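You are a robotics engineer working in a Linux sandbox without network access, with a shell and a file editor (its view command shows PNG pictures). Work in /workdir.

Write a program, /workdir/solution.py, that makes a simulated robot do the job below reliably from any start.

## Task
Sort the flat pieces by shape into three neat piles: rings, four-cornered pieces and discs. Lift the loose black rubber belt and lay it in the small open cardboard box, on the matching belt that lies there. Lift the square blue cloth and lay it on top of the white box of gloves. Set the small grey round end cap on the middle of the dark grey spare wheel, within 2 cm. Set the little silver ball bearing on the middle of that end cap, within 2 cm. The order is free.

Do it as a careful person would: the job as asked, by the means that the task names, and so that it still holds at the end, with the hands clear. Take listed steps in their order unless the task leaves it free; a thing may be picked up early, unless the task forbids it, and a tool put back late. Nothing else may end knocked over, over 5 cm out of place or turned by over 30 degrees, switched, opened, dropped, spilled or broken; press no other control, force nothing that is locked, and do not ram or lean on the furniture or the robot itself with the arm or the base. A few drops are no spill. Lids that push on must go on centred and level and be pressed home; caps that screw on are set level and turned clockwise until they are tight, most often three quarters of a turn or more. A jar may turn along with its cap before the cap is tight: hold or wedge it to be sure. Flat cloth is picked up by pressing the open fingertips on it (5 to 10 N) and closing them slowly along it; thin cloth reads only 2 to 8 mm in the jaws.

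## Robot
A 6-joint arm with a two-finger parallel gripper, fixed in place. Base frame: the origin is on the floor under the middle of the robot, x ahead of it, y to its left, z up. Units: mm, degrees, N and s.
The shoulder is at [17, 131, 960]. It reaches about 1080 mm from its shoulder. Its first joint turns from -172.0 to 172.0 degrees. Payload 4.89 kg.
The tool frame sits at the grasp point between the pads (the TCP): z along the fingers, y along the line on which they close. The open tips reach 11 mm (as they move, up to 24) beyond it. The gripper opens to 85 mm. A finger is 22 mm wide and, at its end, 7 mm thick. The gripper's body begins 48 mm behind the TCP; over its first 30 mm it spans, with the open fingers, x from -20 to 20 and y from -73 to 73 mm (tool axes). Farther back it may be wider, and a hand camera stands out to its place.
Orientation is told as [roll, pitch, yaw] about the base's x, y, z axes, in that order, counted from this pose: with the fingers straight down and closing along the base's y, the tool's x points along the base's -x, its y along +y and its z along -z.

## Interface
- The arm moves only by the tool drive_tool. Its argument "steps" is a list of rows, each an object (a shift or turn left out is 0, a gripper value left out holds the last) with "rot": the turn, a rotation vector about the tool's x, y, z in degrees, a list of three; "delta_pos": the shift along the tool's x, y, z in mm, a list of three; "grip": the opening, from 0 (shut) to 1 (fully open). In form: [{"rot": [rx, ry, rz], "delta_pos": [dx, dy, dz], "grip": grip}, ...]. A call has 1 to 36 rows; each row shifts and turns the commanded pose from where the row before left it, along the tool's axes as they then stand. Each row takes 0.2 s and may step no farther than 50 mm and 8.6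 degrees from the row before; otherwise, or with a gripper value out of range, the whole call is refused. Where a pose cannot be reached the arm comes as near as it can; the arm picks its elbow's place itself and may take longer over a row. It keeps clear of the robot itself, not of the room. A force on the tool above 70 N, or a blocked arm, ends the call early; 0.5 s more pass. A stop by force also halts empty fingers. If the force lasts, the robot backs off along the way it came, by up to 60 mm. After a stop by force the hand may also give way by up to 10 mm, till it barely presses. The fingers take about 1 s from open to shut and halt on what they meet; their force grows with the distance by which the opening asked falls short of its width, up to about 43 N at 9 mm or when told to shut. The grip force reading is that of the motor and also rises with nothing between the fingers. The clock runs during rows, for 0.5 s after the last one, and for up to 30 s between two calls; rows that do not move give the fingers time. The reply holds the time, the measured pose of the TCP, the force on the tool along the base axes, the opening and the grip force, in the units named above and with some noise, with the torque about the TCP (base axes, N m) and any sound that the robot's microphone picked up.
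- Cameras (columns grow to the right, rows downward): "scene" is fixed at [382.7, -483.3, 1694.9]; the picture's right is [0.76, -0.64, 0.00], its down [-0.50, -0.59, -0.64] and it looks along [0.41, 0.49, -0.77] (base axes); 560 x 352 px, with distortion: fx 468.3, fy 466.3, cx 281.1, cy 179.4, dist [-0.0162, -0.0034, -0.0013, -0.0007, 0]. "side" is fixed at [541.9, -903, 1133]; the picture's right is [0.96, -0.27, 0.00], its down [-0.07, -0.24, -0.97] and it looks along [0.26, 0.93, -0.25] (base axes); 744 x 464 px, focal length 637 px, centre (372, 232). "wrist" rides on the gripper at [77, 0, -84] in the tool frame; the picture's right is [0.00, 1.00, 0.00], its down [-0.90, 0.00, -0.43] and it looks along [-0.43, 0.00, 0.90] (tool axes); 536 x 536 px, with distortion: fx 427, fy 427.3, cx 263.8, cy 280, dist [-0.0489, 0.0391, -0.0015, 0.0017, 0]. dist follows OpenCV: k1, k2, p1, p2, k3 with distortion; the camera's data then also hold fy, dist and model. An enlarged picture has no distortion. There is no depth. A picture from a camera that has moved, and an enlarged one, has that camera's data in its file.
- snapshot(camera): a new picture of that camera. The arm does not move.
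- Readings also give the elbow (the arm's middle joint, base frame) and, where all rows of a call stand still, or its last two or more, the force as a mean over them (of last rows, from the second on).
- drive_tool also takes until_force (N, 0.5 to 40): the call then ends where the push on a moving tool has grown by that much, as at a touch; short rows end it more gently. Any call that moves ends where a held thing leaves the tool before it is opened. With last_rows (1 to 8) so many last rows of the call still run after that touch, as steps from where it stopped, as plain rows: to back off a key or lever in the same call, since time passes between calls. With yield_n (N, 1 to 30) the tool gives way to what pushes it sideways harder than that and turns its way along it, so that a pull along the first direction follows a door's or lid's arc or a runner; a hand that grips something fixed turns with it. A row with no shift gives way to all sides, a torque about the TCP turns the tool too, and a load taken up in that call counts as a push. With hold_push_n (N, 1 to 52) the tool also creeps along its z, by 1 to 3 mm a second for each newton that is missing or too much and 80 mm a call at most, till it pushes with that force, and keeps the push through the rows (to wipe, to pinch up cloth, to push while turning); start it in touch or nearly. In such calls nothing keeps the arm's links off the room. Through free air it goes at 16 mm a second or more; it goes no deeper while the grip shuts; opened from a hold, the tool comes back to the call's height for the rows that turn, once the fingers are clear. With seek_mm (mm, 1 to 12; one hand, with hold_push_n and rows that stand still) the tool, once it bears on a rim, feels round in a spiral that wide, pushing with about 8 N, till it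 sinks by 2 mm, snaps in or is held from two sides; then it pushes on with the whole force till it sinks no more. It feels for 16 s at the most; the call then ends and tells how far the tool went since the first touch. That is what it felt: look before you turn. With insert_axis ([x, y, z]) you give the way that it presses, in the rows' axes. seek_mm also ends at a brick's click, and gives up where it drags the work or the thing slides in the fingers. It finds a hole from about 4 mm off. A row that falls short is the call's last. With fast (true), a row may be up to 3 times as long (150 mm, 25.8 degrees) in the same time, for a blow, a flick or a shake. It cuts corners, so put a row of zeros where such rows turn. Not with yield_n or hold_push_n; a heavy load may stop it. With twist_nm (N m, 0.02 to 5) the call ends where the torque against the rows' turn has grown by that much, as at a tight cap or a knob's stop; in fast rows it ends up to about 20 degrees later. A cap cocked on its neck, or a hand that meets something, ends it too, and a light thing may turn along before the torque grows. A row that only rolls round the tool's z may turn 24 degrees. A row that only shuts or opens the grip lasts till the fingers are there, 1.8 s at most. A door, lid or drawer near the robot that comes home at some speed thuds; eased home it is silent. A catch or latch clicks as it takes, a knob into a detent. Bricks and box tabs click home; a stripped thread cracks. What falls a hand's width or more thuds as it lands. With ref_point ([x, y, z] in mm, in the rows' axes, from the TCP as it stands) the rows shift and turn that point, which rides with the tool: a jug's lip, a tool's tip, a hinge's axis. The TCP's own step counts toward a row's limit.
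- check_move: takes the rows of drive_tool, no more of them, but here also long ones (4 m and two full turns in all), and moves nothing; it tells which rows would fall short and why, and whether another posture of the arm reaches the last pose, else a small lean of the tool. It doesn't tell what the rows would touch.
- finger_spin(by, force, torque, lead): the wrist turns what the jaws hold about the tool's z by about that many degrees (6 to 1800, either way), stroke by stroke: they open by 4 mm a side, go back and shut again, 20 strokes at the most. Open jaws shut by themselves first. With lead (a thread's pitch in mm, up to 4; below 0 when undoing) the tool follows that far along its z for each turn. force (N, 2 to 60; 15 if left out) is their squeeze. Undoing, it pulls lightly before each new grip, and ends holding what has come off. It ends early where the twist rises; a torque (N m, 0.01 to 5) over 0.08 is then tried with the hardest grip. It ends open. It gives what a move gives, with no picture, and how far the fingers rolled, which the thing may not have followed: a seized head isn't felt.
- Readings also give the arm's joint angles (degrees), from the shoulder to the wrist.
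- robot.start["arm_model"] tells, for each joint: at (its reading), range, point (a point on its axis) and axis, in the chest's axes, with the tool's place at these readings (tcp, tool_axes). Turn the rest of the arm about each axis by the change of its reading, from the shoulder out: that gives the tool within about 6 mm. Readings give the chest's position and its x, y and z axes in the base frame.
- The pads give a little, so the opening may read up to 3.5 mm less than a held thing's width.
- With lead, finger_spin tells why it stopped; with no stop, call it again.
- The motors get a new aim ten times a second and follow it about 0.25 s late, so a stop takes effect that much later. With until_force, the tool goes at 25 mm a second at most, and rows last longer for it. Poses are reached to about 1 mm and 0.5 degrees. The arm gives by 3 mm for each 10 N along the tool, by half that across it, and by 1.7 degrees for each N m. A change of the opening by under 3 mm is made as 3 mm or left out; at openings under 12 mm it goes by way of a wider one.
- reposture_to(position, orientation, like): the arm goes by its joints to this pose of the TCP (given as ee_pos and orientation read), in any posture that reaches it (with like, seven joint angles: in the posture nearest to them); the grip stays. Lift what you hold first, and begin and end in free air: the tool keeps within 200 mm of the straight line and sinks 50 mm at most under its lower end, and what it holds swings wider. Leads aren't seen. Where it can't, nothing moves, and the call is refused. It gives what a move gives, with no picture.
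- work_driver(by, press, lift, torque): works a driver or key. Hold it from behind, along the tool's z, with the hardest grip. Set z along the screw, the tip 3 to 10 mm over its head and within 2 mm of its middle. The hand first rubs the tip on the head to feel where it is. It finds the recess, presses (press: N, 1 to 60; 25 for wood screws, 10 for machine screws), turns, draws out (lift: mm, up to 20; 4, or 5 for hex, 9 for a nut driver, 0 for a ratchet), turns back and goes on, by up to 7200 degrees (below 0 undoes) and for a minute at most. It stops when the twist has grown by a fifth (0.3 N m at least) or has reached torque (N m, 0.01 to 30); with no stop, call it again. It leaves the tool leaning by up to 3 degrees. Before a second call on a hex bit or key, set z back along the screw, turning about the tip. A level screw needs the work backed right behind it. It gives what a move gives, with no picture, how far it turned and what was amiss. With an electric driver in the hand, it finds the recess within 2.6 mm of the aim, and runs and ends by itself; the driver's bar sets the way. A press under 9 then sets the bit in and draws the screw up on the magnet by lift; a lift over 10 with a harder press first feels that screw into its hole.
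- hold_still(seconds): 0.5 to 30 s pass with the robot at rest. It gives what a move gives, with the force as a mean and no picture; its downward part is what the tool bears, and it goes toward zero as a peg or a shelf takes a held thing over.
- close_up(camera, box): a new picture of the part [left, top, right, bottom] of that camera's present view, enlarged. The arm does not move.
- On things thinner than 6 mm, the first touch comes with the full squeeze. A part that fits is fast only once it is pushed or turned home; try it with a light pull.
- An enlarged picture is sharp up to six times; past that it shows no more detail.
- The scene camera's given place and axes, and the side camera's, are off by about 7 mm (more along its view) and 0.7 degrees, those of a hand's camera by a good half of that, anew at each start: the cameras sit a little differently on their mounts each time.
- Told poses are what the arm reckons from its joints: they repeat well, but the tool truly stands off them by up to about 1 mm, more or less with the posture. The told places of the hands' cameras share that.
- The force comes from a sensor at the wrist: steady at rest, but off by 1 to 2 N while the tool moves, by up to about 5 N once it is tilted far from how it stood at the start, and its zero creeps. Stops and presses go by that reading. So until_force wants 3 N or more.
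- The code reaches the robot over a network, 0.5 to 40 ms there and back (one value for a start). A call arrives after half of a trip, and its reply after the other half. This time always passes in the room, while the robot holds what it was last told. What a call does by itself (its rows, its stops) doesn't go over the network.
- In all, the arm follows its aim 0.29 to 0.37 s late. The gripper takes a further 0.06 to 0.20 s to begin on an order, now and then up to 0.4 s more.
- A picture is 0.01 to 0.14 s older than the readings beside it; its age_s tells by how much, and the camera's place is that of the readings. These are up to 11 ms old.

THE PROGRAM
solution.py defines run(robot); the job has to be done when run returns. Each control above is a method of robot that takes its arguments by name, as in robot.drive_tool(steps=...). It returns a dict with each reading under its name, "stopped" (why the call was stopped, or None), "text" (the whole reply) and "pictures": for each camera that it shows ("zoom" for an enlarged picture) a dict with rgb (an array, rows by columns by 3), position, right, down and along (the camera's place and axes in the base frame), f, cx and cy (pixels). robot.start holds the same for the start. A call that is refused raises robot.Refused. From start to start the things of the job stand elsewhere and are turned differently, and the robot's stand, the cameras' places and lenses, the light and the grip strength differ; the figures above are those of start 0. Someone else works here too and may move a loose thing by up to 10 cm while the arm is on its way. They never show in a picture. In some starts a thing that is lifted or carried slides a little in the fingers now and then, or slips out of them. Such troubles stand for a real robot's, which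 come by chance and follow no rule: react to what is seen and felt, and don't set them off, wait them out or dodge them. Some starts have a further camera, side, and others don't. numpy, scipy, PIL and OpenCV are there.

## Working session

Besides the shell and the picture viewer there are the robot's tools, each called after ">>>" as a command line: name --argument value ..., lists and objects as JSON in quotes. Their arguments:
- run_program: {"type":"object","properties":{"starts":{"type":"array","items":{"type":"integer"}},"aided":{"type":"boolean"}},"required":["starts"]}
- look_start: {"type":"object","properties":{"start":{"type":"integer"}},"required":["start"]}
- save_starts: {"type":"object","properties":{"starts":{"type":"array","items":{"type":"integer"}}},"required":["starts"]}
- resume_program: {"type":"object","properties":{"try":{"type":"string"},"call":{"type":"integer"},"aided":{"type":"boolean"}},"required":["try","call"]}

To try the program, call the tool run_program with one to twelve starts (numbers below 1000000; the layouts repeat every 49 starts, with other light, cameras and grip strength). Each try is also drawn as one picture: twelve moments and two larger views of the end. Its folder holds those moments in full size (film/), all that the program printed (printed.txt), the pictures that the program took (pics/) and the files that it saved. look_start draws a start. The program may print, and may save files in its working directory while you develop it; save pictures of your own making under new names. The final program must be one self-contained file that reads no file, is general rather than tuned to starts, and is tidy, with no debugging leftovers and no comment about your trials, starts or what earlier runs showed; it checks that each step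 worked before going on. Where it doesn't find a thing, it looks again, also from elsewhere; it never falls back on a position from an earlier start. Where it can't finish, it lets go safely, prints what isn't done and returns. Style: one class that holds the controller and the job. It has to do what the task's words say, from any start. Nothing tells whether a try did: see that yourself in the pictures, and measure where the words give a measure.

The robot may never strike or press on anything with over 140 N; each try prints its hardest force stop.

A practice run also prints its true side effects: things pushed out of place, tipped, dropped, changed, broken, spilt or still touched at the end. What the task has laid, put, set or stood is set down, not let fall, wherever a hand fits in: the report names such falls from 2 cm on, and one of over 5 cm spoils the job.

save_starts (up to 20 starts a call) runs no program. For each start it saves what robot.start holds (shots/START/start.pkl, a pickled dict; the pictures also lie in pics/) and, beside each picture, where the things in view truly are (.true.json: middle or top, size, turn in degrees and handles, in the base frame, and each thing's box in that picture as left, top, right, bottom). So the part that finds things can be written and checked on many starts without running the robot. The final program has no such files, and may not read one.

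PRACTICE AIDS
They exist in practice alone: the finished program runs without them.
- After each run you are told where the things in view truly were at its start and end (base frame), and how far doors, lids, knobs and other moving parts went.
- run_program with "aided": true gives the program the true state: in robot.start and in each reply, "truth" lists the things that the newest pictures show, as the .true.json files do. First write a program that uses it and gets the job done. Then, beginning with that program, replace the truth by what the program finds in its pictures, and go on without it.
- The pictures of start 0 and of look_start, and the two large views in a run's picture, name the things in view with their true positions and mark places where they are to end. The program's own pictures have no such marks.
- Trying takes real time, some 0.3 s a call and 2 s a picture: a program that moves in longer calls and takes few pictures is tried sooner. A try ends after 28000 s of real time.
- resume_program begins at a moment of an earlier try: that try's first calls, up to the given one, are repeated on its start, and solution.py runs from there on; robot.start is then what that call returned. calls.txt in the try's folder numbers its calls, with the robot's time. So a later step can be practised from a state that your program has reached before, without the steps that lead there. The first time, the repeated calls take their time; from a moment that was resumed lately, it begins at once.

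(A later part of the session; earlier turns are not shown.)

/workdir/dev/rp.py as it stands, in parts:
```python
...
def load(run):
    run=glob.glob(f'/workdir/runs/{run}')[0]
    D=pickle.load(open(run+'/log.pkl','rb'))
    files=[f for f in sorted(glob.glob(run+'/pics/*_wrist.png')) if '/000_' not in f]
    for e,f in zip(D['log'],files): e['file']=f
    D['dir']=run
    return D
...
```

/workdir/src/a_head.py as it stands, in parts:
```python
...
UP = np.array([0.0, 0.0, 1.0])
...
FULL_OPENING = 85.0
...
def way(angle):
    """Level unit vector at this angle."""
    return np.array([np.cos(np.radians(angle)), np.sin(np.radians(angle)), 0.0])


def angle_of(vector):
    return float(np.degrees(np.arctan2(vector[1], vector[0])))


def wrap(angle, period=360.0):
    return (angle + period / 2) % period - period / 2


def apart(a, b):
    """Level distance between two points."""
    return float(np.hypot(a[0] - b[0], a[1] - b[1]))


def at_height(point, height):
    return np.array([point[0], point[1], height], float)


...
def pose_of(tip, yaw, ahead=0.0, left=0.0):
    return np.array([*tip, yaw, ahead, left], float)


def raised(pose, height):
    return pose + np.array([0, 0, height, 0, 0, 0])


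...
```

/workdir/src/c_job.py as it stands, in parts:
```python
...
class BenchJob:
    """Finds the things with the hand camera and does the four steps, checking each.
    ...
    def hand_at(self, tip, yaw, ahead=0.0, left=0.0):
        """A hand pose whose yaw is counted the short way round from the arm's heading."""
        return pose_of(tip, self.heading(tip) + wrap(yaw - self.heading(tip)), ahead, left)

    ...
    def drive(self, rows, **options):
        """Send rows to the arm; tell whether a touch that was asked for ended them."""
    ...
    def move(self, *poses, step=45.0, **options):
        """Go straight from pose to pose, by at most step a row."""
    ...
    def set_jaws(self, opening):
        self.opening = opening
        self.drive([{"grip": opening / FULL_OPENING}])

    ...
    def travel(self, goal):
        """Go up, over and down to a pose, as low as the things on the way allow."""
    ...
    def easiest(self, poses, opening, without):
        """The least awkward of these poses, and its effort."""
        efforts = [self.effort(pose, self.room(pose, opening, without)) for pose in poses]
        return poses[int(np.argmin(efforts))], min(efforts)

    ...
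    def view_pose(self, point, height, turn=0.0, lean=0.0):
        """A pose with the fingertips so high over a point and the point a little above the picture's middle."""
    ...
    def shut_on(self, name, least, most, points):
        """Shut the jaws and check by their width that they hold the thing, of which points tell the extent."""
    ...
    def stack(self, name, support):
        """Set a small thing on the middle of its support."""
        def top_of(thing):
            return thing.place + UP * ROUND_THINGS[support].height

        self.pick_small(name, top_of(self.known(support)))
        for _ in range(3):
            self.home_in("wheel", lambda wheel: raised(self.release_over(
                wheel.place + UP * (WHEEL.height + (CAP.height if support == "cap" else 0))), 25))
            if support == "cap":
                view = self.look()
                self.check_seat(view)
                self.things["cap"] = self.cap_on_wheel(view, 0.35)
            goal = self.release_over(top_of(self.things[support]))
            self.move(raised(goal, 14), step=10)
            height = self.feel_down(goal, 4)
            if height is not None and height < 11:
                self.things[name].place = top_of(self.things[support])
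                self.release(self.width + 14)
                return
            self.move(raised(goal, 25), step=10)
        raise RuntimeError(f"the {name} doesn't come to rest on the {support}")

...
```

```bash
cd /workdir && cat dev/tail.py && cat dev/rp.py && ls runs shots | head -80
```

```text
# ---- development logging only
import pickle as _pickle, time as _time
_LOG, _LINES = [], []
def _say(*a):
    _LINES.append(' '.join(str(x) for x in a))
def _wrap(name, fn):
    old = getattr(BenchJob, name)
    setattr(BenchJob, name, lambda self, *a, **k: fn(old, self, *a, **k))
def _note(old, self, reply):
    self._t = reply.get('time_s'); self._reply = reply
    return old(self, reply)
def _drive(old, self, rows, **o):
    try: return old(self, rows, **o)
    finally:
        r = self._reply
        _say(f'  {self._t:6.1f} drive {len(rows)} {o or ""} ->', self.pose.round(1).tolist(), 'w', self.width, 'F', r['wrist_force'], (r.get('stopped') or '')[:150], r.get('sound') or r.get('sounds') or '')
def _picture(old, self):
    r = self.robot.snapshot(camera='wrist')
    p = r['pictures']['wrist']; f = [self.tcp + b @ self.axes.T for b in finger_blocks(self.width)]
    _LOG.append(dict(pic={k: v for k, v in p.items() if k != 'rgb'}, fingers=f, t=self._t, truth=r.get('truth'), held=self.held and self.held.name, pose=self.pose.copy()))
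    _say(f'  {self._t:6.1f} picture #{len(_LOG)-1}')
    return p, f
def _sight(old, self, name, view, near, within):
    t = old(self, name, view, near, within)
    if within < 400: _say(f'         sight {name} {t.place.round(1).tolist()} yaw {t.yaw:.0f} score {t.score:.2f}')
    return t
def _pick_out(old, self, names, shots):
    f = old(self, names, shots)
    _say('pick_out', {n: (self.things[n].place.round().tolist(), round(float(self.things[n].yaw)), round(self.things[n].score, 2)) for n in f}, 'missing', [n for n in names if n not in f])
    if len(f) < len(names): print('missing', [n for n in names if n not in f])
    return f
def _fails(old, self, action):
    _say('>>', action.__name__)
    t = old(self, action)
    if t: print(f'{self._t:.0f}s {action.__name__}: {t[:110]}'); _say('!!', action.__name__, t)
    return t
def _search(old, self, name):
    print(f'{self._t:.0f}s search {name}'); _say('search', name)
    return old(self, name)
for _n, _f in dict(note=_note, drive=_drive, picture=_picture, sight=_sight, pick_out=_pick_out, fails=_fails, search=_search).items(): _wrap(_n, _f)
def run(robot):
    job = BenchJob(robot)
    try: job.run()
    finally:
        print(f'{job._t:.0f}s {len(_LOG)} pictures')
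        open('trace.txt', 'w').write('\n'.join(_LINES) + '\n')
        _pickle.dump(dict(log=_LOG, mount=job.mount, bench=job.bench, cork=job.cork), open('log.pkl', 'wb'))
import pickle, glob, sys, cv2, numpy as np
exec(open('/workdir/src/a_head.py').read()); exec(open('/workdir/src/b_see.py').read())
np.set_printoptions(precision=1, suppress=True, linewidth=200)
def load(run):
    run=glob.glob(f'/workdir/runs/{run}')[0]
    D=pickle.load(open(run+'/log.pkl','rb'))
    files=[f for f in sorted(glob.glob(run+'/pics/*_wrist.png')) if '/000_' not in f]
    for e,f in zip(D['log'],files): e['file']=f
    D['dir']=run
    return D
def rgb(e): return cv2.imread(e['file'])[...,::-1].copy()
def view(D,k):
    e=D['log'][k]; return view_of(dict(e['pic'],rgb=rgb(e)),D['mount'],D['cork'],e['fingers'])
def truth(D,k,name):
    for o in D['log'][k]['truth'] or []:
        if o['name']==name: return o
def sheet(items,out,cols=5,scale=0.6):
    ims=[]
    for D,k in items:
        im=cv2.resize(cv2.imread(D['log'][k]['file']),None,fx=scale,fy=scale,interpolation=cv2.INTER_AREA)
        cv2.putText(im,D['dir'].split('/')[-1]+f' #{k}',(3,14),0,.45,(0,255,255)); ims.append(im)
    while len(ims)%cols: ims.append(ims[0]*0)
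    cv2.imwrite(out,np.vstack([np.hstack(ims[k:k+cols]) for k in range(0,len(ims),cols)]))
if __name__=='__main__':
    items=[]
    for a in sys.argv[1:]:
        r,ks=a.split(':'); D=load(r); items+=[(D,int(k)) for k in ks.split(',')]
    sheet(items,'/workdir/v/m1.png',min(5,len(items)))
runs:
003_start0
004_start0
005_start9
006_start9
007_start9
008_start9
009_start9
010_start9
011_start9
012_start9
013_start3
014_start1
014_start12
014_start18
014_start2
014_start20
014_start21
014_start22
014_start4
015_start1
016_start12
016_start18
016_start2
016_start34
016_start4
016_start9

shots:
0
1
10
11
12
13
14
15
16
17
18
19
2
20
21
22
23
24
25
26
27
28
29
3
30
31
32
33
34
35
36
37
38
39
4
5
6
7
8
9
```

View /workdir/start0/pics/000_scene.png

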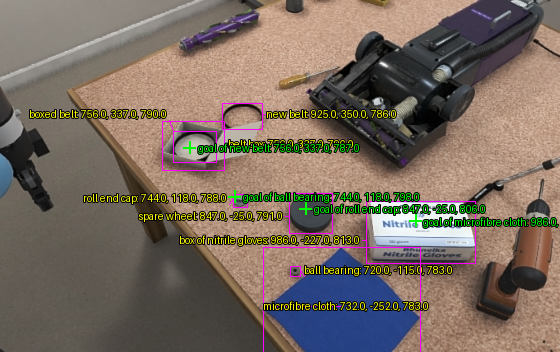

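```bash
cd /workdir && ls runs/016_start2 runs/016_start2/film | head -40; cat runs/016_start2/printed.txt; cat runs/016_start2/trace.txt | cut -c1-170; sed -n 288,298p src/c_job.py
```

```text
runs/016_start2:
calls.txt
film
film.png
log.pkl
pics
printed.txt
solution.py
trace.txt

runs/016_start2/film:
00_0s.png
01_15s.png
02_57s.png
03_68s.png
04_81s.png
05_98s.png
06_110s.png
07_130s.png
08_147s.png
09_166s.png
10_200s.png
11_214s.png
136s set_bearing: the bearing doesn't come to rest on the cap
All four steps are done and checked.
214s 37 pictures
>> get_bearings
     1.7 drive 5  -> [570.3, -205.4, 1129.6, -22.0, -0.2, -0.3] w 85.2 F [0.2, 0.1, -0.8]  
     1.7 picture #0
     3.5 drive 5  -> [607.8, -38.2, 1131.1, -4.2, 0.4, -0.0] w 85.2 F [0.6, -0.1, -0.2]  
     3.5 picture #1
     5.3 drive 5  -> [593.2, 133.0, 1130.5, 14.1, -0.1, 0.2] w 85.2 F [0.6, 0.0, -0.1]  
     5.3 picture #2
     7.1 drive 5  -> [525.2, 291.6, 1130.8, 32.2, -0.2, 0.2] w 85.2 F [0.3, 0.0, -0.1]  
     7.1 picture #3
     9.6 drive 5  -> [414.9, 421.3, 1129.3, 49.9, 0.2, -0.1] w 85.2 F [0.7, -0.1, 0.2]  
     9.6 picture #4
    15.5 drive 16  -> [697.2, 238.0, 984.8, -66.0, 10.0, -0.1] w 85.2 F [0.4, 0.1, -0.2]  
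    15.5 picture #5
    18.9 drive 14  -> [751.8, 173.5, 983.6, 13.9, -19.8, -0.1] w 85.2 F [0.3, 0.5, -0.1]  
    18.9 picture #6
    23.2 drive 14  -> [734.5, 89.8, 982.8, 94.1, 9.9, 0.3] w 85.2 F [1.2, -0.1, 0.8]  
    23.2 picture #7
pick_out {'belt box': ([580.0, 335.0, 780.0], 120, 0.84), 'glove box': ([837.0, -173.0, 780.0], 76, 0.68), 'wheel': ([892.0, 224.0, 780.0], 0, 1.0), 'belt': ([823.0, 348.
>> box_belt
    51.3 drive 9  -> [551.5, 317.4, 940.3, 32.8, 0.3, -0.2] w 85.2 F [0.7, -0.1, -0.3]  
    51.3 picture #8
         sight belt box [578.1, 337.7, 780.2] yaw 120 score 0.85
    54.0 drive 7  -> [797.4, 393.9, 864.8, 30.0, 0.0, 0.0] w 25.7 F [0.8, 0.1, -0.1]  
    54.0 picture #9
         sight belt [823.5, 350.6, 780.2] yaw 0 score 0.95
    55.4 drive 2  -> [795.6, 396.7, 814.6, 30.1, 0.0, 0.0] w 25.7 F [0.4, -0.2, 0.4]  
    57.2 drive 6 {'until_force': 3.5} -> [797.0, 397.3, 788.7, 30.1, 0.1, -0.0] w 25.7 F [0.0, -0.2, 0.2]  
    59.7 drive 12 {'until_force': 3.5} -> [796.8, 397.3, 779.6, 30.1, 0.0, 0.0] w 25.7 F [0.5, 0.4, 1.0] stopped in row 10: the force on the tool changed by as much as wa
    60.5 drive 1  -> [796.9, 397.2, 780.6, 29.5, 0.1, 0.0] w 25.7 F [0.4, -0.2, 0.4]  
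    61.8 drive 1  -> [796.9, 397.2, 780.6, 29.5, 0.1, 0.0] w 1.9 F [0.4, -0.1, 0.4]  
    62.8 drive 2  -> [797.0, 397.1, 795.8, 29.5, 0.1, 0.0] w 1.9 F [0.0, 0.0, -0.1]  
    66.4 drive 15  -> [560.0, 341.4, 908.1, 74.9, -0.1, 0.2] w 1.9 F [1.2, 0.1, 0.1]  
    66.4 picture #10
         sight belt box [578.5, 337.0, 780.2] yaw 120 score 0.59
    67.9 drive 3  -> [560.9, 342.1, 852.2, 75.3, -0.1, 0.2] w 1.9 F [0.7, -0.2, 0.3]  
    70.6 drive 8 {'until_force': 8} -> [532.2, 349.5, 812.1, 75.1, 0.3, -0.1] w 1.9 F [0.6, -0.1, -0.3]  
    71.6 drive 2 {'until_force': 3.5} -> [527.4, 350.7, 804.8, 75.0, -0.4, -0.2] w 1.9 F [0.9, 0.0, 1.0]  
    73.8 drive 7 {'until_force': 3.5} -> [526.9, 350.9, 798.1, 74.9, -0.0, 0.2] w 1.9 F [-0.1, 0.4, 2.5] stopped in row 7: the force on the tool changed by as much as was
    75.4 drive 1  -> [526.8, 350.9, 797.8, 74.9, -0.0, 0.2] w 10.8 F [0.1, 0.0, 0.3]  
    76.7 drive 3  -> [526.2, 350.6, 843.0, 74.9, -0.0, 0.2] w 10.8 F [0.3, -0.5, 0.3]  
>> check_belt
    78.6 drive 6  -> [558.0, 323.0, 920.5, 33.0, 0.1, 0.1] w 84.9 F [0.4, 0.0, 0.3]  
    78.6 picture #11
         sight belt box [576.6, 336.7, 780.2] yaw 120 score 0.82
>> set_cap
    81.1 drive 7  -> [734.3, 300.6, 819.8, 6.0, 0.1, 0.0] w 46.8 F [0.9, -0.8, 0.2]  
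    81.1 picture #12
         sight cap [734.6, 299.4, 780.2] yaw 6 score 0.96
    82.2 drive 1  -> [734.1, 299.4, 815.8, 6.0, 0.1, -0.0] w 46.8 F [0.4, -0.2, 0.6]  
    84.0 drive 6 {'until_force': 3.5} -> [735.1, 299.1, 787.4, 6.1, 0.1, 0.0] w 46.8 F [0.5, 0.2, 0.6]  
    86.4 drive 12 {'until_force': 3.5} -> [734.1, 299.1, 777.2, 6.0, 0.1, -0.0] w 46.8 F [-0.1, 0.4, 1.1] stopped in row 9: the force on the tool changed by as much as wa
    87.2 drive 1  -> [735.1, 299.7, 785.0, 6.0, -0.3, -0.3] w 47.1 F [0.7, 0.3, -0.1]  
    88.7 drive 1  -> [735.0, 299.6, 784.3, 6.0, -0.6, 0.1] w 13.9 F [0.1, 0.3, 0.3]  
    89.7 drive 2  -> [734.6, 299.5, 803.9, 6.0, -0.6, 0.1] w 13.9 F [-0.5, -0.1, 0.0]  
    92.1 drive 9  -> [891.7, 224.2, 832.9, 14.8, -0.4, -0.0] w 13.9 F [0.4, -0.3, 0.0]  
    92.1 picture #13
         sight wheel [892.8, 225.1, 780.2] yaw 0 score 0.79
    93.2 drive 2  -> [893.6, 225.5, 821.9, 15.3, -0.4, -0.0] w 13.9 F [0.5, -0.6, 0.7]  
    94.3 drive 2 {'until_force': 3.5} -> [893.4, 225.4, 815.7, 15.3, -0.9, -0.2] w 13.9 F [0.5, 0.0, 1.0]  
    96.6 drive 9 {'until_force': 3.5} -> [893.2, 225.7, 807.3, 15.3, -0.4, -0.0] w 13.9 F [0.3, -0.2, 1.4] stopped in row 9: the force on the tool changed by as much as w
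    97.8 drive 1  -> [893.2, 225.7, 807.3, 15.3, -0.4, -0.0] w 27.9 F [0.5, -0.3, 0.9]  
    99.1 drive 3  -> [893.2, 225.9, 852.3, 15.3, -0.4, -0.0] w 27.9 F [0.4, 0.6, -0.1]  
>> check_cap
   100.5 drive 1  -> [880.1, 221.4, 890.3, 14.7, -0.3, 0.0] w 85.2 F [0.8, -0.1, -0.2]  
   100.5 picture #14
         sight wheel [892.8, 225.3, 780.2] yaw 0 score 1.00
   100.5 picture #15
>> set_bearing
   104.0 drive 12  -> [603.8, -39.2, 819.1, 0.1, -0.0, 0.1] w 35.6 F [0.6, 0.2, 0.3]  
   104.0 picture #16
         sight bearing [602.7, -38.3, 780.2] yaw 0 score 0.91
   105.1 drive 1  -> [603.2, -38.2, 814.7, 0.1, -0.0, 0.1] w 35.6 F [0.8, 0.2, 0.8]  
   106.9 drive 6 {'until_force': 3.5} -> [602.9, -38.9, 788.5, 0.1, 0.0, 0.1] w 35.6 F [0.4, 0.5, 0.9]  
   109.3 drive 12 {'until_force': 3.5} -> [602.7, -38.4, 778.7, 0.1, 0.0, 0.0] w 35.6 F [0.0, -0.1, 0.9] stopped in row 9: the force on the tool changed by as much as was
   110.1 drive 1  -> [602.8, -38.6, 779.8, -0.4, 0.3, -0.4] w 35.6 F [0.3, 0.6, 0.7]  
   111.3 drive 1  -> [602.8, -38.5, 779.9, -0.4, 0.0, 0.0] w 21.1 F [-0.4, 0.6, 0.7]  
   112.3 drive 2  -> [602.4, -38.1, 800.2, -0.4, 0.0, 0.0] w 21.1 F [0.2, 0.0, -0.6]  
   116.6 drive 18  -> [892.0, 226.2, 842.5, 15.3, -0.1, -0.2] w 21.1 F [0.1, 0.1, 0.4]  
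   116.6 picture #17
         sight wheel [893.0, 225.3, 780.2] yaw 0 score 0.66
   116.6 picture #18
   117.8 drive 2  -> [890.2, 224.6, 832.3, 15.3, 0.3, -0.0] w 21.1 F [0.6, -0.8, 0.4]  
   118.8 drive 2 {'until_force': 3.5} -> [891.4, 225.4, 825.6, 14.8, -0.1, -0.2] w 21.1 F [0.2, -0.2, 0.8]  
   121.0 drive 8 {'until_force': 3.5} -> [890.7, 225.2, 814.7, 15.4, -0.3, 0.3] w 21.1 F [0.3, -0.7, 2.4]  
   122.3 drive 3  -> [890.7, 225.0, 841.8, 14.8, 0.3, 0.0] w 21.1 F [1.1, 0.4, 0.3]  
   123.1 drive 1  -> [890.3, 225.0, 842.5, 15.4, -0.2, -0.2] w 21.1 F [0.9, 0.4, 0.1]  
   123.1 picture #19
         sight wheel [893.5, 225.8, 780.2] yaw 0 score 0.67
   123.1 picture #20
   124.3 drive 2  -> [890.3, 225.3, 832.3, 14.8, 0.3, 0.0] w 21.1 F [0.5, -0.1, 1.0]  
   125.3 drive 2 {'until_force': 3.5} -> [890.4, 224.8, 826.0, 15.3, -0.2, -0.2] w 21.1 F [0.1, 0.0, 0.5]  
   127.8 drive 9 {'until_force': 3.5} -> [890.5, 225.7, 815.1, 15.3, 0.2, 0.5] w 21.1 F [-0.1, 0.2, 1.1]  
   129.0 drive 3  -> [889.7, 224.8, 842.3, 14.8, -0.2, -0.2] w 21.1 F [0.3, -0.1, -0.3]  
   129.8 drive 1  -> [890.6, 225.4, 842.2, 15.3, -0.2, -0.2] w 21.1 F [0.0, -0.2, -0.7]  
   129.8 picture #21
         sight wheel [893.4, 225.4, 780.2] yaw 0 score 0.68
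   129.8 picture #22
   131.2 drive 2  -> [891.1, 225.2, 832.5, 15.3, 0.3, -0.0] w 21.1 F [0.1, 0.8, -0.1]  
   132.2 drive 2 {'until_force': 3.5} -> [890.0, 225.2, 825.6, 14.8, 0.2, 0.0] w 21.1 F [0.4, 0.5, 0.5]  
   134.4 drive 8 {'until_force': 3.5} -> [889.8, 224.7, 814.6, 15.3, -0.2, -0.1] w 21.1 F [0.1, 0.3, 2.4]  
   135.7 drive 3  -> [890.4, 225.9, 842.2, 15.4, 0.1, 0.5] w 21.1 F [0.3, -0.4, -0.3]  
!! set_bearing the bearing doesn't come to rest on the cap
>> let_go
   139.5 drive 16  -> [601.7, -37.5, 840.9, -0.5, -0.2, -0.1] w 21.1 F [0.9, 0.7, 0.2]  
   142.3 drive 11 {'until_force': 3.5} -> [603.2, -38.7, 788.2, -0.5, 0.3, -0.2] w 21.1 F [0.9, 0.6, 0.4]  
   144.4 drive 9 {'until_force': 3.5} -> [603.0, -38.6, 780.0, -0.5, 0.3, -0.2] w 21.1 F [0.3, 0.1, 1.7] stopped in row 8: the force on the tool changed by as much as was
   145.8 drive 1  -> [603.0, -38.5, 780.1, -0.5, 0.0, 0.2] w 33.2 F [0.0, 0.5, 1.2]  
   147.0 drive 3  -> [602.7, -38.3, 824.8, -0.5, 0.0, 0.2] w 33.2 F [-0.1, 0.2, -0.2]  
>> set_bearing
   148.8 drive 1  -> [602.8, -38.7, 820.3, -0.0, 0.3, -0.2] w 36.3 F [-0.1, 0.5, 0.7]  
   148.8 picture #23
         sight bearing [603.2, -38.9, 780.2] yaw 0 score 0.92
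   149.9 drive 1  -> [604.2, -39.0, 815.2, 0.0, -0.5, -0.1] w 36.3 F [0.0, -0.2, 1.3]  
   151.7 drive 6 {'until_force': 3.5} -> [602.6, -38.7, 788.3, -0.0, -0.1, 0.3] w 36.3 F [-0.3, 0.0, 0.9]  
   153.9 drive 12 {'until_force': 3.5} -> [602.8, -38.8, 778.7, -0.0, 0.1, -0.1] w 36.3 F [0.5, -0.2, 1.2] stopped in row 8: the force on the tool changed by as much as w
   154.8 drive 1  -> [603.0, -39.0, 779.8, -0.0, 0.2, -0.1] w 36.3 F [0.4, 0.0, 0.9]  
   156.0 drive 1  -> [603.0, -38.9, 779.9, -0.0, 0.2, -0.1] w 21.1 F [0.4, -0.1, 0.9]  
   157.0 drive 2  -> [602.8, -39.1, 799.9, -0.0, 0.2, -0.1] w 21.1 F [0.4, 0.4, -0.5]  
   161.2 drive 18  -> [894.1, 225.6, 843.5, 14.9, 0.1, 0.2] w 21.1 F [-0.2, -0.1, 0.4]  
   161.2 picture #24
         sight wheel [893.1, 225.1, 780.2] yaw 0 score 0.70
   161.2 picture #25
   162.5 drive 2  -> [892.3, 225.7, 832.0, 15.4, 0.1, 0.2] w 21.1 F [0.3, -0.5, 1.6]  
   163.5 drive 2 {'until_force': 3.5} -> [892.4, 225.6, 825.6, 14.8, 0.2, -0.2] w 21.1 F [-0.3, 0.0, 0.5]  
   165.8 drive 8 {'until_force': 3.5} -> [892.6, 225.6, 818.3, 15.3, 0.2, -0.2] w 21.1 F [0.5, 0.3, 1.2] stopped in row 8: the force on the tool changed by as much as was
   166.8 drive 1  -> [892.6, 225.6, 818.3, 15.3, 0.2, -0.2] w 35.6 F [0.3, 0.3, 0.4]  
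   168.0 drive 3  -> [892.5, 225.6, 863.3, 15.3, 0.3, -0.2] w 35.6 F [-0.4, 0.3, 0.3]  
>> check_bearing
   169.5 drive 1  -> [881.4, 221.5, 889.8, 15.2, -0.2, 0.0] w 85.2 F [-0.7, -0.2, 0.0]  
   169.5 picture #26
         sight wheel [892.5, 225.2, 780.2] yaw 0 score 1.00
   169.5 picture #27
>> lay_cloth
   173.1 drive 14  -> [554.4, -219.5, 1057.6, -23.8, 0.2, 0.5] w 85.2 F [-0.2, 0.8, 0.1]  
   173.1 picture #28
         sight cloth [631.6, -252.6, 780.2] yaw 1 score 1.00
   175.5 drive 8  -> [708.0, -169.5, 813.6, -42.4, -0.1, -0.4] w 27.6 F [-0.1, -0.2, 0.5]  
   178.1 drive 11 {'until_force': 5} -> [707.6, -168.6, 783.3, -42.4, 0.1, 0.1] w 27.6 F [-0.4, -0.6, 2.9] stopped in row 10: the force on the tool changed by as much as 
   182.1 drive 10 {'hold_push_n': 7} -> [707.9, -169.4, 782.8, -42.4, 0.1, 0.2] w 4.0 F [-0.6, 1.4, 7.1]  
   185.4 drive 13  -> [631.6, -252.7, 1107.8, -41.9, -0.1, -0.0] w 4.0 F [-0.1, 0.0, 0.1]  
   188.0 drive 10  -> [602.9, -120.0, 1150.5, -102.5, -0.0, 12.0] w 3.7 F [0.1, 0.6, -0.7]  
   188.0 picture #29
         sight glove box [837.1, -171.3, 780.2] yaw 76 score 0.87
   191.7 drive 11  -> [726.3, -238.8, 1011.3, -59.4, 0.3, 0.2] w 3.7 F [-0.4, -0.2, 0.9]  
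   195.1 drive 14  -> [865.7, -152.2, 923.3, -58.6, -0.2, 0.1] w 3.7 F [-0.9, 0.0, 1.0]  
   199.6 drive 10 {'until_force': 6} -> [927.4, -118.0, 856.6, -59.1, -0.2, -0.4] w 3.7 F [-0.1, 0.1, 1.0]  
   200.9 drive 1  -> [927.4, -118.0, 856.6, -59.1, -0.2, -0.4] w 33.5 F [0.0, 0.2, 0.7]  
   202.3 drive 4  -> [927.5, -117.3, 946.0, -59.1, 0.9, 0.3] w 33.5 F [0.6, 0.2, 0.0]  
>> check_cloth
   204.1 drive 6  -> [776.9, -158.4, 1079.8, -12.6, 0.1, 0.1] w 85.2 F [0.2, -0.3, 0.5]  
   204.1 picture #30
>> check_belt
   207.4 drive 13  -> [553.5, 322.7, 922.1, 33.3, 0.1, 0.1] w 85.2 F [0.5, 0.1, 0.8]  
   207.4 picture #31
         sight belt box [577.0, 337.0, 780.2] yaw 120 score 0.82
>> check_cap
   210.1 drive 9  -> [880.1, 220.7, 889.7, 14.8, -0.3, -0.1] w 85.2 F [0.4, 0.3, 1.0]  
   210.1 picture #32
         sight wheel [892.5, 225.1, 780.2] yaw 0 score 1.00
   210.1 picture #33
>> check_bearing
   211.1 drive 1  -> [880.3, 222.8, 890.3, 15.4, 0.2, -0.0] w 85.2 F [0.4, 0.6, 0.8]  
   211.1 picture #34
         sight wheel [892.4, 225.4, 780.2] yaw 0 score 1.00
   211.1 picture #35
>> check_cloth
   214.1 drive 11  -> [776.5, -158.4, 1079.8, -12.4, -0.1, 0.1] w 85.2 F [0.3, 0.8, 0.5]  
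   214.1 picture #36
    # ------------------------------------------------------------ gripping and letting go

    def touch_down(self, grasp):
        """Feel for the surface under the open fingers; give the grasp at the height where shut ones just clear it."""
        self.travel(raised(grasp, min(self.pose[2] - grasp[2], 35)))
        height = self.feel_down(grasp, 8 + tip_shortfall(self.opening))
        if height is None or height > 5:
            self.blocked.append(grasp)
            raise RuntimeError("the fingers didn't come down on the surface")
        return raised(grasp, height + tip_shortfall(self.opening) + 0.3)
```

```bash
cd /workdir && cat > dev/t_b2.py <<'EOF'
exec(open('/workdir/dev/rp.py').read().split("if __name__")[0])
D=load('016_start2')
ims=[]
for k in (17,19,21,24):
    im=cv2.imread(D['log'][k]['file'])[300:536,150:386]
    ims.append(cv2.resize(im,None,fx=1.7,fy=1.7,interpolation=cv2.INTER_CUBIC))
    print(k,D['log'][k]['pose'],[(o['name'],{a:b for a,b in o.items() if a not in('name','box')}) for o in D['log'][k]['truth'] if 'bear' in o['name'] or 'cap' in o['name']])
cv2.imwrite('v/m1.png',np.hstack(ims))
EOF
python dev/t_b2.py
```

```text
17 [892.  226.2 842.5  15.3  -0.1  -0.2] [('roll end cap', {'centre': [892.0, 225.0, 811.0], 'size': [35.0, 35.0, 15.0], 'yaw': -75.0, 'tilt': 0, 'foot_top_z': [803.0, 818.0]}), ('ball bearing', {'centre': [892.0, 226.0, 849.0], 'size': [23.0, 23.0, 7.0], 'yaw': -7.0, 'tilt': 0, 'foot_top_z': [846.0, 853.0]})]
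19 [890.3 225.  842.5  15.4  -0.2  -0.2] [('roll end cap', {'centre': [892.0, 225.0, 811.0], 'size': [35.0, 35.0, 15.0], 'yaw': -75.0, 'tilt': 0, 'foot_top_z': [803.0, 818.0]}), ('ball bearing', {'centre': [891.0, 225.0, 850.0], 'size': [23.0, 23.0, 7.0], 'yaw': -7.0, 'tilt': 0, 'foot_top_z': [846.0, 853.0]})]
21 [890.6 225.4 842.2  15.3  -0.2  -0.2] [('roll end cap', {'centre': [892.0, 226.0, 811.0], 'size': [35.0, 35.0, 15.0], 'yaw': -75.0, 'tilt': 0, 'foot_top_z': [803.0, 818.0]}), ('ball bearing', {'centre': [891.0, 225.0, 849.0], 'size': [23.0, 23.0, 7.0], 'yaw': -7.0, 'tilt': 0, 'foot_top_z': [846.0, 853.0]})]
24 [894.1 225.6 843.5  14.9   0.1   0.2] [('roll end cap', {'centre': [892.0, 226.0, 811.0], 'size': [35.0, 35.0, 15.0], 'yaw': -75.0, 'tilt': 0, 'foot_top_z': [803.0, 818.0]}), ('ball bearing', {'centre': [894.0, 226.0, 847.0], 'size': [23.0, 23.0, 7.0], 'yaw': -8.0, 'tilt': 0, 'foot_top_z': [843.0, 850.0]})]
```

View /workdir/v/m1.png

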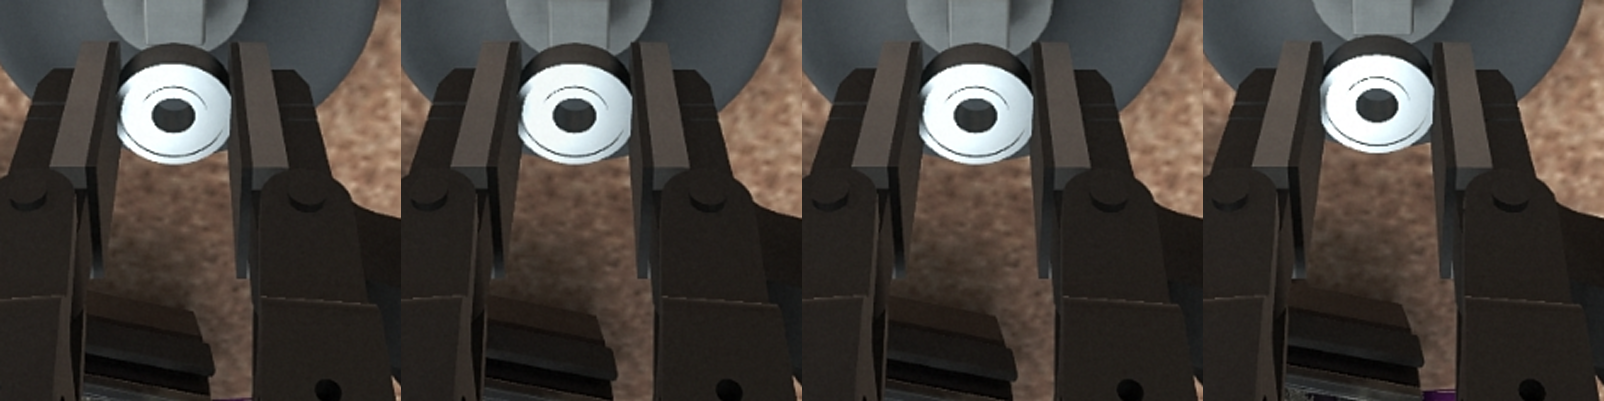

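```bash
cd /workdir && sed -i 's/height = self.feel_down(goal, 4)/height = self.feel_down(goal, 8)/' src/c_job.py && python - <<'EOF'
import json,glob
t=json.load(open(glob.glob('/workdir/shots/3/pics/*scene*.true.json')[0]))
for o in (t if isinstance(t,list) else t.get('things',t)): print(o)
EOF
cat dev/t_room.py | head -30; ls dev
```

```text
{'name': 'roll end cap', 'centre': [748.0, 166.0, 788.0], 'size': [35.0, 35.0, 15.0], 'yaw': -132.0, 'tilt': 0, 'foot_top_z': [780.0, 795.0], 'box': [274, 187, 289, 198]}
{'name': 'spare wheel', 'centre': [923.0, 62.0, 791.0], 'size': [101.0, 101.0, 23.0], 'yaw': -133.0, 'tilt': 0, 'foot_top_z': [780.0, 803.0], 'box': [340, 190, 383, 224]}
{'name': 'ball bearing', 'centre': [626.0, 19.0, 783.0], 'size': [23.0, 23.0, 7.0], 'yaw': -25.0, 'tilt': 0, 'foot_top_z': [780.0, 787.0], 'box': [236, 235, 246, 244]}
{'name': 'new belt', 'centre': [875.0, 400.0, 786.0], 'corners': [[915.0, 362.0, 780.0], [915.0, 438.0, 780.0], [835.0, 438.0, 780.0], [835.0, 362.0, 780.0]], 'top_z': 792.0, 'box': [288, 127, 326, 151]}
{'name': 'belt box', 'centre': [634.0, 360.0, 796.0], 'size': [125.0, 125.0, 32.0], 'yaw': 169.0, 'tilt': 0, 'foot_top_z': [780.0, 812.0], 'box': [202, 136, 251, 169]}
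{'name': 'microfibre cloth', 'centre': [682.0, -202.0, 783.0], 'corners': [[795.0, -309.0, 783.0], [788.0, -85.0, 784.0], [562.0, -90.0, 783.0], [568.0, -314.0, 784.0]], 'top_z': 784.0, 'own_corners': [[562.0, -90.0, 783.0], [568.0, -314.0, 784.0], [795.0, -309.0, 783.0], [788.0, -85.0, 784.0]], 'lies_open': 1.0, 'box': [217, 261, 365, 360]}
{'name': 'box of nitrile gloves', 'centre': [949.0, -186.0, 813.0], 'size': [215.0, 122.0, 66.0], 'yaw': -80.0, 'tilt': 0, 'foot_top_z': [780.0, 846.0], 'box': [364, 223, 480, 340]}
{'name': 'belt box lid', 'centre': [611.0, 244.0, 845.0], 'handles': [[601.0, 191.0, 876.0]], 'moves': 'turns', 'axis': [0.98, -0.19, 0.0], 'pivot': [622.0, 299.0, 813.0], 'now': 150.0, 'shut_open': [0.0, 150.0], 'box': [193, 160, 249, 165]}
{'name': 'boxed belt', 'centre': [634.0, 360.0, 790.0], 'corners': [[685.0, 339.0, 796.0], [658.0, 409.0, 796.0], [583.0, 381.0, 796.0], [610.0, 310.0, 796.0]], 'top_z': 796.0, 'box': [208, 141, 248, 160]}
import json, glob
exec(open('src/a_head.py').read())
N={'spare wheel':'wheel','roll end cap':'cap','ball bearing':'bearing','new belt':'belt','belt box':'belt box','box of nitrile gloves':'glove box','microfibre cloth':'cloth'}
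def layout(s):
    T={}
    for f in glob.glob(f'shots/{s}/pics/*.true.json'):
        d=json.load(open(f)); d=d if isinstance(d,list) else d.get('things',d)
        for o in d: T[o['name']]=o
    th={N[n]:SimpleNamespace(place=at_height(o['centre'],780),yaw=(o.get('yaw') or 0)+(90 if n=='belt box' else 0)) for n,o in T.items() if n in N}
    return th,T
if __name__=='__main__':
  for s in range(40):
    th,T=layout(s); out=[]
    for n in ('cap','bearing','wheel','belt'):
        if n not in th or 'belt box' not in th: out.append(n+'?'); continue
        r={'cap':17.5,'bearing':11,'wheel':50.5,'belt':55}[n]
        g=[float(d) -r for d,t in solids_of('belt box',th['belt box'],th[n].place)]
        if min(g)<25: out.append(f'{n} wall {g[0]:.0f} lid {g[1]:.0f}')
    if out: print(s,out)
base.py
collect1.py
explore1.py
explore2.py
explore3.py
explore4.py
explore5.py
explore6.py
explore7.py
explore8.py
mont.py
motion.py
rp.py
t_b2.py
t_cal.py
t_col.py
t_col2.py
t_col3.py
t_room.py
t_see.py
tail.py
```

```bash
cd /workdir && cat > dev/x_cloth.py <<'EOF'


N={'spare wheel':'wheel','roll end cap':'cap','ball bearing':'bearing','new belt':'belt','belt box':'belt box','box of nitrile gloves':'glove box','microfibre cloth':'cloth'}
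def tru(robot):
    r=robot.snapshot(camera='scene')
    return {o['name']:o for o in r['truth']}
def run(robot):
    job=BenchJob(robot)
    T={o['name']:o for o in robot.start['truth']}
    job.bench=780.; job.mount=np.zeros(6)
    job.things={N[n]:SimpleNamespace(score=1,place=at_height(o['centre'],780),yaw=(o.get('yaw') or 0)+(90 if n=='belt box' else 0)) for n,o in T.items() if n in N}
    box=job.things['glove box']
    C=np.array(T['microfibre cloth']['own_corners']); mid=C.mean(0); mid[2]=784
    job.things['cloth'].yaw=angle_of(C[1]-C[0])
    if VARIANT['pinch']=='edge': outs=[(C[k]+C[k-1])/2-mid for k in range(4)]; inset=VARIANT['inset']
    else: outs=[C[k]-mid for k in range(4)]; inset=38
    poses=[job.hand_at(at_height(mid+o-way(angle_of(o))*inset,784),angle_of(o)-90) for o in outs]
    grasp=job.easiest(poses,28,['cloth'])[0]
    job.opening=28.
    job.travel(raised(grasp,30))
    job.move(raised(grasp,-14),step=4,until_force=5)
    job.drive([{"grip": max(share, 0) * 28 / FULL_OPENING} for share in 1 - np.arange(10) / 7], hold_push_n=7)
    job.opening=0.
    job.shut_on("cloth", 0.8, 25, [job.pose[:3]])
    hanging = pose_of(at_height(mid,780) + UP * 330, grasp[3])
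    job.move(grasp + (hanging - grasp) * [0.2, 0.2, 0.4, 0, 0, 0], hanging, step=30)
    top=box.place+UP*66
    def along(angle): return [job.hand_at(top + way(angle) * a + UP * h, angle - 90) for a,h in VARIANT['path']]
    angle=min(box.yaw+np.array(VARIANT['angles']),key=lambda a: abs(wrap(a-35))+max(apart(along(a)[-1],job.hub)-980,0))
    path=along(angle)
    job.move(raised(path[0],1110-path[0][2]),step=25)
    c=tru(robot).get('microfibre cloth'); print('w',job.width,'hang',c and (np.array(c['own_corners'])-job.pose[:3]).round().tolist())
    job.move(*path[:2],step=25); job.move(*path[2:-1],step=15); job.move(path[-1],step=10,until_force=6)
    job.held=None; job.set_jaws(34)
    job.move(np.concatenate([job.pose[:3] - job.axes[:, 2] * 90, job.pose[3:]]), step=25)
    job.opening=85.; job.travel(job.view_pose(top,230))
    r=robot.snapshot(camera='wrist')
    cv2.imwrite('end.png',r['pictures']['wrist']['rgb'][...,::-1])
    c={o['name']:o for o in r['truth']}['microfibre cloth']
    A=np.array([way(angle),way(angle+90),UP])
    print('drag',round(angle),'centre',(A@(c['centre']-top)).round(),'open',c['lies_open'],'top',c['top_z'],((np.array(c['own_corners'])-top)@A.T).round().tolist())
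EOF
cat > mkx.sh <<'EOF'
#!/bin/sh
cd /workdir; cat src/a_head.py src/b_see.py src/c_job.py > solution.py; echo "$2" >> solution.py; cat dev/$1 >> solution.py
EOF
chmod +x mkx.sh; ./mkx.sh x_cloth.py "VARIANT=dict(pinch='edge',inset=28,angles=[0,180],path=[(-190,200),(-160,150),(-80,130),(15,70),(85,10)])"
```

```text
(no output)
```

>>> run_program --starts '[3,5,6]' --aided true

```text
start 3: the program ran to its end; ended at 29 s after 13 calls; force stops 0; side effects: none; picture: runs/017_start3/film.png
truly, at the start (base frame, mm): roll end cap middle [748.0, 166.0, 788.0], turned -132.0 degrees; spare wheel middle [923.0, 62.0, 791.0], turned -133.0 degrees; ball bearing middle [626.0, 19.0, 783.0], turned -25.0 degrees; new belt middle [875.0, 400.0, 786.0]; belt box middle [634.0, 360.0, 796.0], turned 169.0 degrees; microfibre cloth middle [682.0, -202.0, 783.0], its own corners [[562.0, -90.0, 783.0], [568.0, -314.0, 784.0], [795.0, -309.0, 783.0], [788.0, -85.0, 784.0]], 100% lying open; box of nitrile gloves middle [949.0, -186.0, 813.0], turned -80.0 degrees; belt box lid middle [611.0, 244.0, 845.0], turned to 150.0 degrees (shut 0.0, open 150.0); boxed belt middle [634.0, 360.0, 790.0]
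truly, at the end (base frame, mm): roll end cap middle [748.0, 166.0, 788.0], turned -132.0 degrees; spare wheel middle [923.0, 62.0, 791.0], turned -133.0 degrees; ball bearing middle [626.0, 19.0, 783.0], turned -25.0 degrees; new belt middle [875.0, 400.0, 786.0]; belt box middle [634.0, 360.0, 796.0], turned 169.0 degrees; microfibre cloth middle [943.0, -197.0, 856.0], its own corners [[924.0, -163.0, 849.0], [925.0, -317.0, 842.0], [913.0, -306.0, 858.0], [1002.0, -176.0, 849.0]], 49% lying open; box of nitrile gloves middle [949.0, -186.0, 813.0], turned -80.0 degrees; drill clutch ring middle [1004.0, -356.0, 977.0], turned to 60.0 degrees (shut 0.0, open 120.0); drill chuck middle [1032.0, -343.0, 977.0], turned to -0.0 degrees (shut 0.0, open 360.0); yellow direction slider middle [960.0, -377.0, 951.0], slid to 0.0 (shut -5.0, open 5.0); drill trigger middle [974.0, -370.0, 934.0], slid to -0.0 (shut 0.0, open 8.0); brown cordless drill middle [937.0, -387.0, 916.0], turned 25.0 degrees; sole plate screw middle [1062.0, -6.0, 828.0], turned -90.0 degrees; brown-band battery middle [955.0, -378.0, 811.0], turned 25.0 degrees; sole plate screw middle [1120.0, 3.0, 852.0], turned -90.0 degrees; black pen torch middle [1136.0, -200.0, 791.0], turned -90.0 degrees
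truly, parts that move: belt box lid turns from 0 (shut) to 150 (open) degrees: 150 at the start, 150 to 150 on the way, 150 at the end; drill clutch ring turns from 0 (shut) to 120 (open) degrees: 60 at the start, 60 to 60 on the way, 60 at the end; drill chuck turns from 0 (shut) to 360 (open) degrees: 0 at the start, 0 to 0 on the way, -0 at the end; work lamp head turns from 0 (shut) to 50 (open) degrees: -0 at the start, -0 to -0 on the way, -0 at the end; yellow lamp switch turns from -12 (shut) to 12 (open) degrees: -12 at the start, -12 to -12 on the way, -12 at the end; worn bristle barrel turns from 0 (shut) to 360 (open) degrees: -0 at the start, -0 to -0 on the way, -0 at the end; east vacuum wheel turns from 0 (shut) to 360 (open) degrees: 0 at the start, 0 to 0 on the way, 0 at the end; white height cam turns from 0 (shut) to 180 (open) degrees: 0 at the start, 0 to 0 on the way, 0 at the end
w 3.6 hang [[-58.0, 38.0, -78.0], [-55.0, 56.0, -200.0], [-69.0, 23.0, -179.0], [37.0, 70.0, -54.0]]
drag 100 centre [-10.   8.  10.] open 0.49 top 877.0 [[27.0, 21.0, 3.0], [-125.0, 46.0, -4.0], [-112.0, 56.0, 12.0], [1.0, -54.0, 3.0]]

start 5: the program ran to its end; ended at 28 s after 13 calls; force stops 0; side effects: none; picture: runs/017_start5/film.png
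truly, at the start (base frame, mm): roll end cap middle [662.0, 131.0, 788.0], turned -15.0 degrees; spare wheel middle [931.0, 95.0, 791.0], turned 41.0 degrees; ball bearing middle [854.0, 202.0, 783.0], turned -94.0 degrees; new belt middle [925.0, 350.0, 786.0]; belt box middle [637.0, 482.0, 796.0], turned -91.0 degrees; microfibre cloth middle [732.0, -252.0, 783.0], its own corners [[612.0, -140.0, 783.0], [618.0, -364.0, 784.0], [845.0, -359.0, 783.0], [838.0, -135.0, 784.0]], 100% lying open; box of nitrile gloves middle [1005.0, -229.0, 813.0], turned -109.0 degrees
truly, at the end (base frame, mm): roll end cap middle [662.0, 131.0, 788.0], turned -15.0 degrees; spare wheel middle [931.0, 95.0, 791.0], turned 41.0 degrees; ball bearing middle [854.0, 202.0, 783.0], turned -94.0 degrees; new belt middle [925.0, 350.0, 786.0]; belt box middle [637.0, 482.0, 796.0], turned -91.0 degrees; microfibre cloth middle [997.0, -234.0, 855.0], its own corners [[994.0, -204.0, 849.0], [916.0, -329.0, 849.0], [921.0, -317.0, 858.0], [1043.0, -229.0, 849.0]], 50% lying open; box of nitrile gloves middle [1005.0, -229.0, 813.0], turned -109.0 degrees; drill clutch ring middle [1052.0, -406.0, 978.0], turned to 60.0 degrees (shut 0.0, open 120.0); yellow direction slider middle [1009.0, -426.0, 951.0], slid to 0.0 (shut -5.0, open 5.0); drill chuck middle [1081.0, -393.0, 978.0], turned to 0.0 degrees (shut 0.0, open 360.0); brown cordless drill middle [986.0, -437.0, 916.0], turned 25.0 degrees; drill trigger middle [1023.0, -420.0, 934.0], slid to -0.0 (shut 0.0, open 8.0); sole plate screw middle [1112.0, -56.0, 828.0], turned -90.0 degrees; brown-band battery middle [1005.0, -428.0, 811.0], turned 25.0 degrees; sole plate screw middle [1170.0, -47.0, 852.0], turned -90.0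 degrees; black pen torch middle [1186.0, -250.0, 791.0], turned -90.0 degrees
truly, parts that move: drill trigger slides from 0 (shut) to 8 (open) mm: -0 at the start, -0 to -0 on the way, -0 at the end; drill clutch ring turns from 0 (shut) to 120 (open) degrees: 60 at the start, 60 to 60 on the way, 60 at the end; drill chuck turns from 0 (shut) to 360 (open) degrees: 0 at the start, 0 to 0 on the way, 0 at the end; work lamp head turns from 0 (shut) to 50 (open) degrees: -0 at the start, -0 to -0 on the way, -0 at the end; worn bristle barrel turns from 0 (shut) to 360 (open) degrees: -0 at the start, -0 to -0 on the way, -0 at the end; east vacuum wheel turns from 0 (shut) to 360 (open) degrees: 0 at the start, 0 to 0 on the way, 0 at the end; white height cam turns from 0 (shut) to 180 (open) degrees: 0 at the start, 0 to 0 on the way, 0 at the end; yellow direction slider slides from -5 (shut) to 5 (open) mm: 0 at the start, 0 to 0 on the way, 0 at the end
w 3.3 hang [[-34.0, 50.0, -88.0], [-16.0, 24.0, -214.0], [-58.0, -11.0, -190.0], [46.0, 50.0, -59.0]]
drag 71 centre [-7.  6.  9.] open 0.5 top 876.0 [[20.0, 19.0, 3.0], [-124.0, 52.0, 3.0], [-111.0, 51.0, 12.0], [12.0, -36.0, 3.0]]

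start 6: the program ran to its end; ended at 31 s after 13 calls; force stops 0; side effects: none; picture: runs/017_start6/film.png
truly, at the start (base frame, mm): roll end cap middle [564.0, 285.0, 788.0], turned 138.0 degrees; spare wheel middle [899.0, 54.0, 791.0], turned 70.0 degrees; ball bearing middle [659.0, 57.0, 783.0], turned 110.0 degrees; new belt middle [875.0, 350.0, 786.0]; belt box middle [608.0, 475.0, 796.0], turned -112.0 degrees; microfibre cloth middle [682.0, -252.0, 783.0], its own corners [[562.0, -140.0, 783.0], [569.0, -364.0, 784.0], [795.0, -359.0, 783.0], [788.0, -135.0, 784.0]], 100% lying open; box of nitrile gloves middle [927.0, -133.0, 813.0], turned 90.0 degrees; belt box lid middle [718.0, 431.0, 845.0], turned to 150.0 degrees (shut 0.0, open 150.0); boxed belt middle [608.0, 475.0, 790.0]
truly, at the end (base frame, mm): roll end cap middle [564.0, 285.0, 788.0], turned 138.0 degrees; spare wheel middle [899.0, 54.0, 791.0], turned 70.0 degrees; ball bearing middle [659.0, 57.0, 783.0], turned 110.0 degrees; new belt middle [875.0, 350.0, 786.0]; belt box middle [608.0, 475.0, 796.0], turned -112.0 degrees; microfibre cloth middle [919.0, -140.0, 855.0], its own corners [[914.0, -94.0, 849.0], [850.0, -249.0, 839.0], [920.0, -256.0, 863.0], [945.0, -109.0, 848.0]], 56% lying open; box of nitrile gloves middle [927.0, -133.0, 813.0], turned 90.0 degrees; drill clutch ring middle [1002.0, -406.0, 978.0], turned to 60.0 degrees (shut 0.0, open 120.0); drill chuck middle [1031.0, -392.0, 978.0], turned to 0.0 degrees (shut 0.0, open 360.0); sole plate screw middle [1062.0, -56.0, 828.0], turned -90.0 degrees; yellow direction slider middle [959.0, -426.0, 951.0], slid to 0.0 (shut -5.0, open 5.0); drill trigger middle [973.0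, -419.0, 934.0], slid to -0.0 (shut 0.0, open 8.0); brown cordless drill middle [936.0, -436.0, 916.0], turned 25.0 degrees; sole plate screw middle [1120.0, -47.0, 852.0], turned -90.0 degrees; worn bristle barrel middle [1086.0, 91.0, 820.0], turned to -0.0 degrees (shut 0.0, open 360.0); black pen torch middle [1136.0, -250.0, 791.0], turned -90.0 degrees
truly, parts that move: belt box lid turns from 0 (shut) to 150 (open) degrees: 150 at the start, 150 to 150 on the way, 150 at the end; yellow direction slider slides from -5 (shut) to 5 (open) mm: 0 at the start, 0 to 0 on the way, 0 at the end; drill trigger slides from 0 (shut) to 8 (open) mm: -0 at the start, -0 to -0 on the way, -0 at the end; drill clutch ring turns from 0 (shut) to 120 (open) degrees: 60 at the start, 60 to 60 on the way, 60 at the end; drill chuck turns from 0 (shut) to 360 (open) degrees: 0 at the start, 0 to 0 on the way, 0 at the end; east vacuum wheel turns from 0 (shut) to 360 (open) degrees: 0 at the start, 0 to 0 on the way, 0 at the end; worn bristle barrel turns from 0 (shut) to 360 (open) degrees: -0 at the start, -0 to -0 on the way, -0 at the end; white height cam turns from 0 (shut) to 180 (open) degrees: 0 at the start, 0 to 0 on the way, 0 at the end
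w 3.5 hang [[-45.0, 43.0, -81.0], [-30.0, -4.0, -216.0], [18.0, -57.0, -200.0], [12.0, 57.0, -65.0]]
drag 90 centre [-7.  8.  9.] open 0.56 top 874.0 [[39.0, 13.0, 3.0], [-116.0, 77.0, -7.0], [-123.0, 7.0, 17.0], [24.0, -18.0, 2.0]]
```

```bash
cd /workdir && cat > dev/ends.py <<'EOF'
import sys,glob,cv2,numpy as np
ims=[cv2.resize(cv2.imread(f),None,fx=.75,fy=.75,interpolation=cv2.INTER_AREA) for a in sys.argv[1:] for f in sorted(glob.glob(f'/workdir/runs/{a}_start*/end.png'))]
n=min(4,len(ims))
while len(ims)%n: ims.append(ims[0]*0)
cv2.imwrite('/workdir/v/m1.png',np.vstack([np.hstack(ims[k:k+n]) for k in range(0,len(ims),n)]))
EOF
python dev/ends.py 017
```

```text
(no output)
```

View /workdir/v/m1.png

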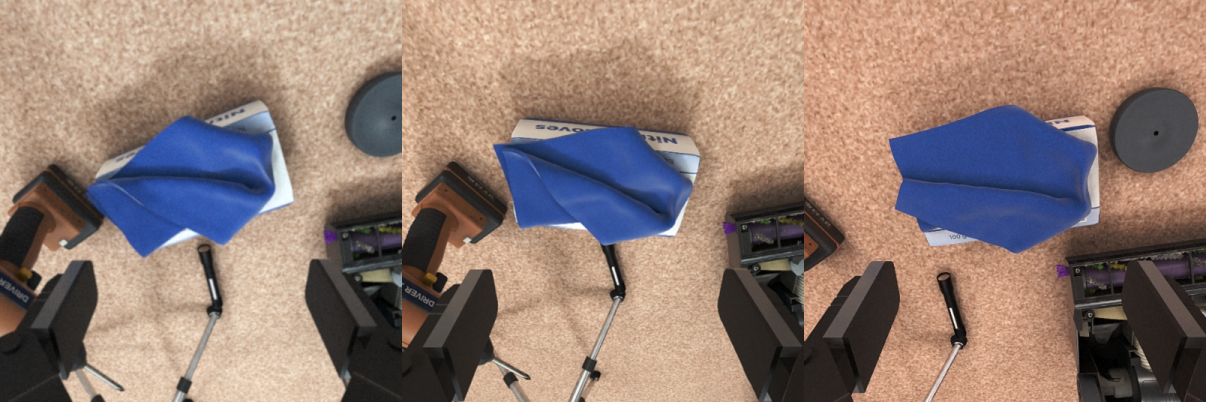

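```bash
cd /workdir && ./mkx.sh x_cloth.py "VARIANT=dict(pinch='edge',inset=28,angles=[90,270],path=[(-150,190),(-120,110),(-50,85),(25,50),(90,10)])"
```

```text
(no output)
```

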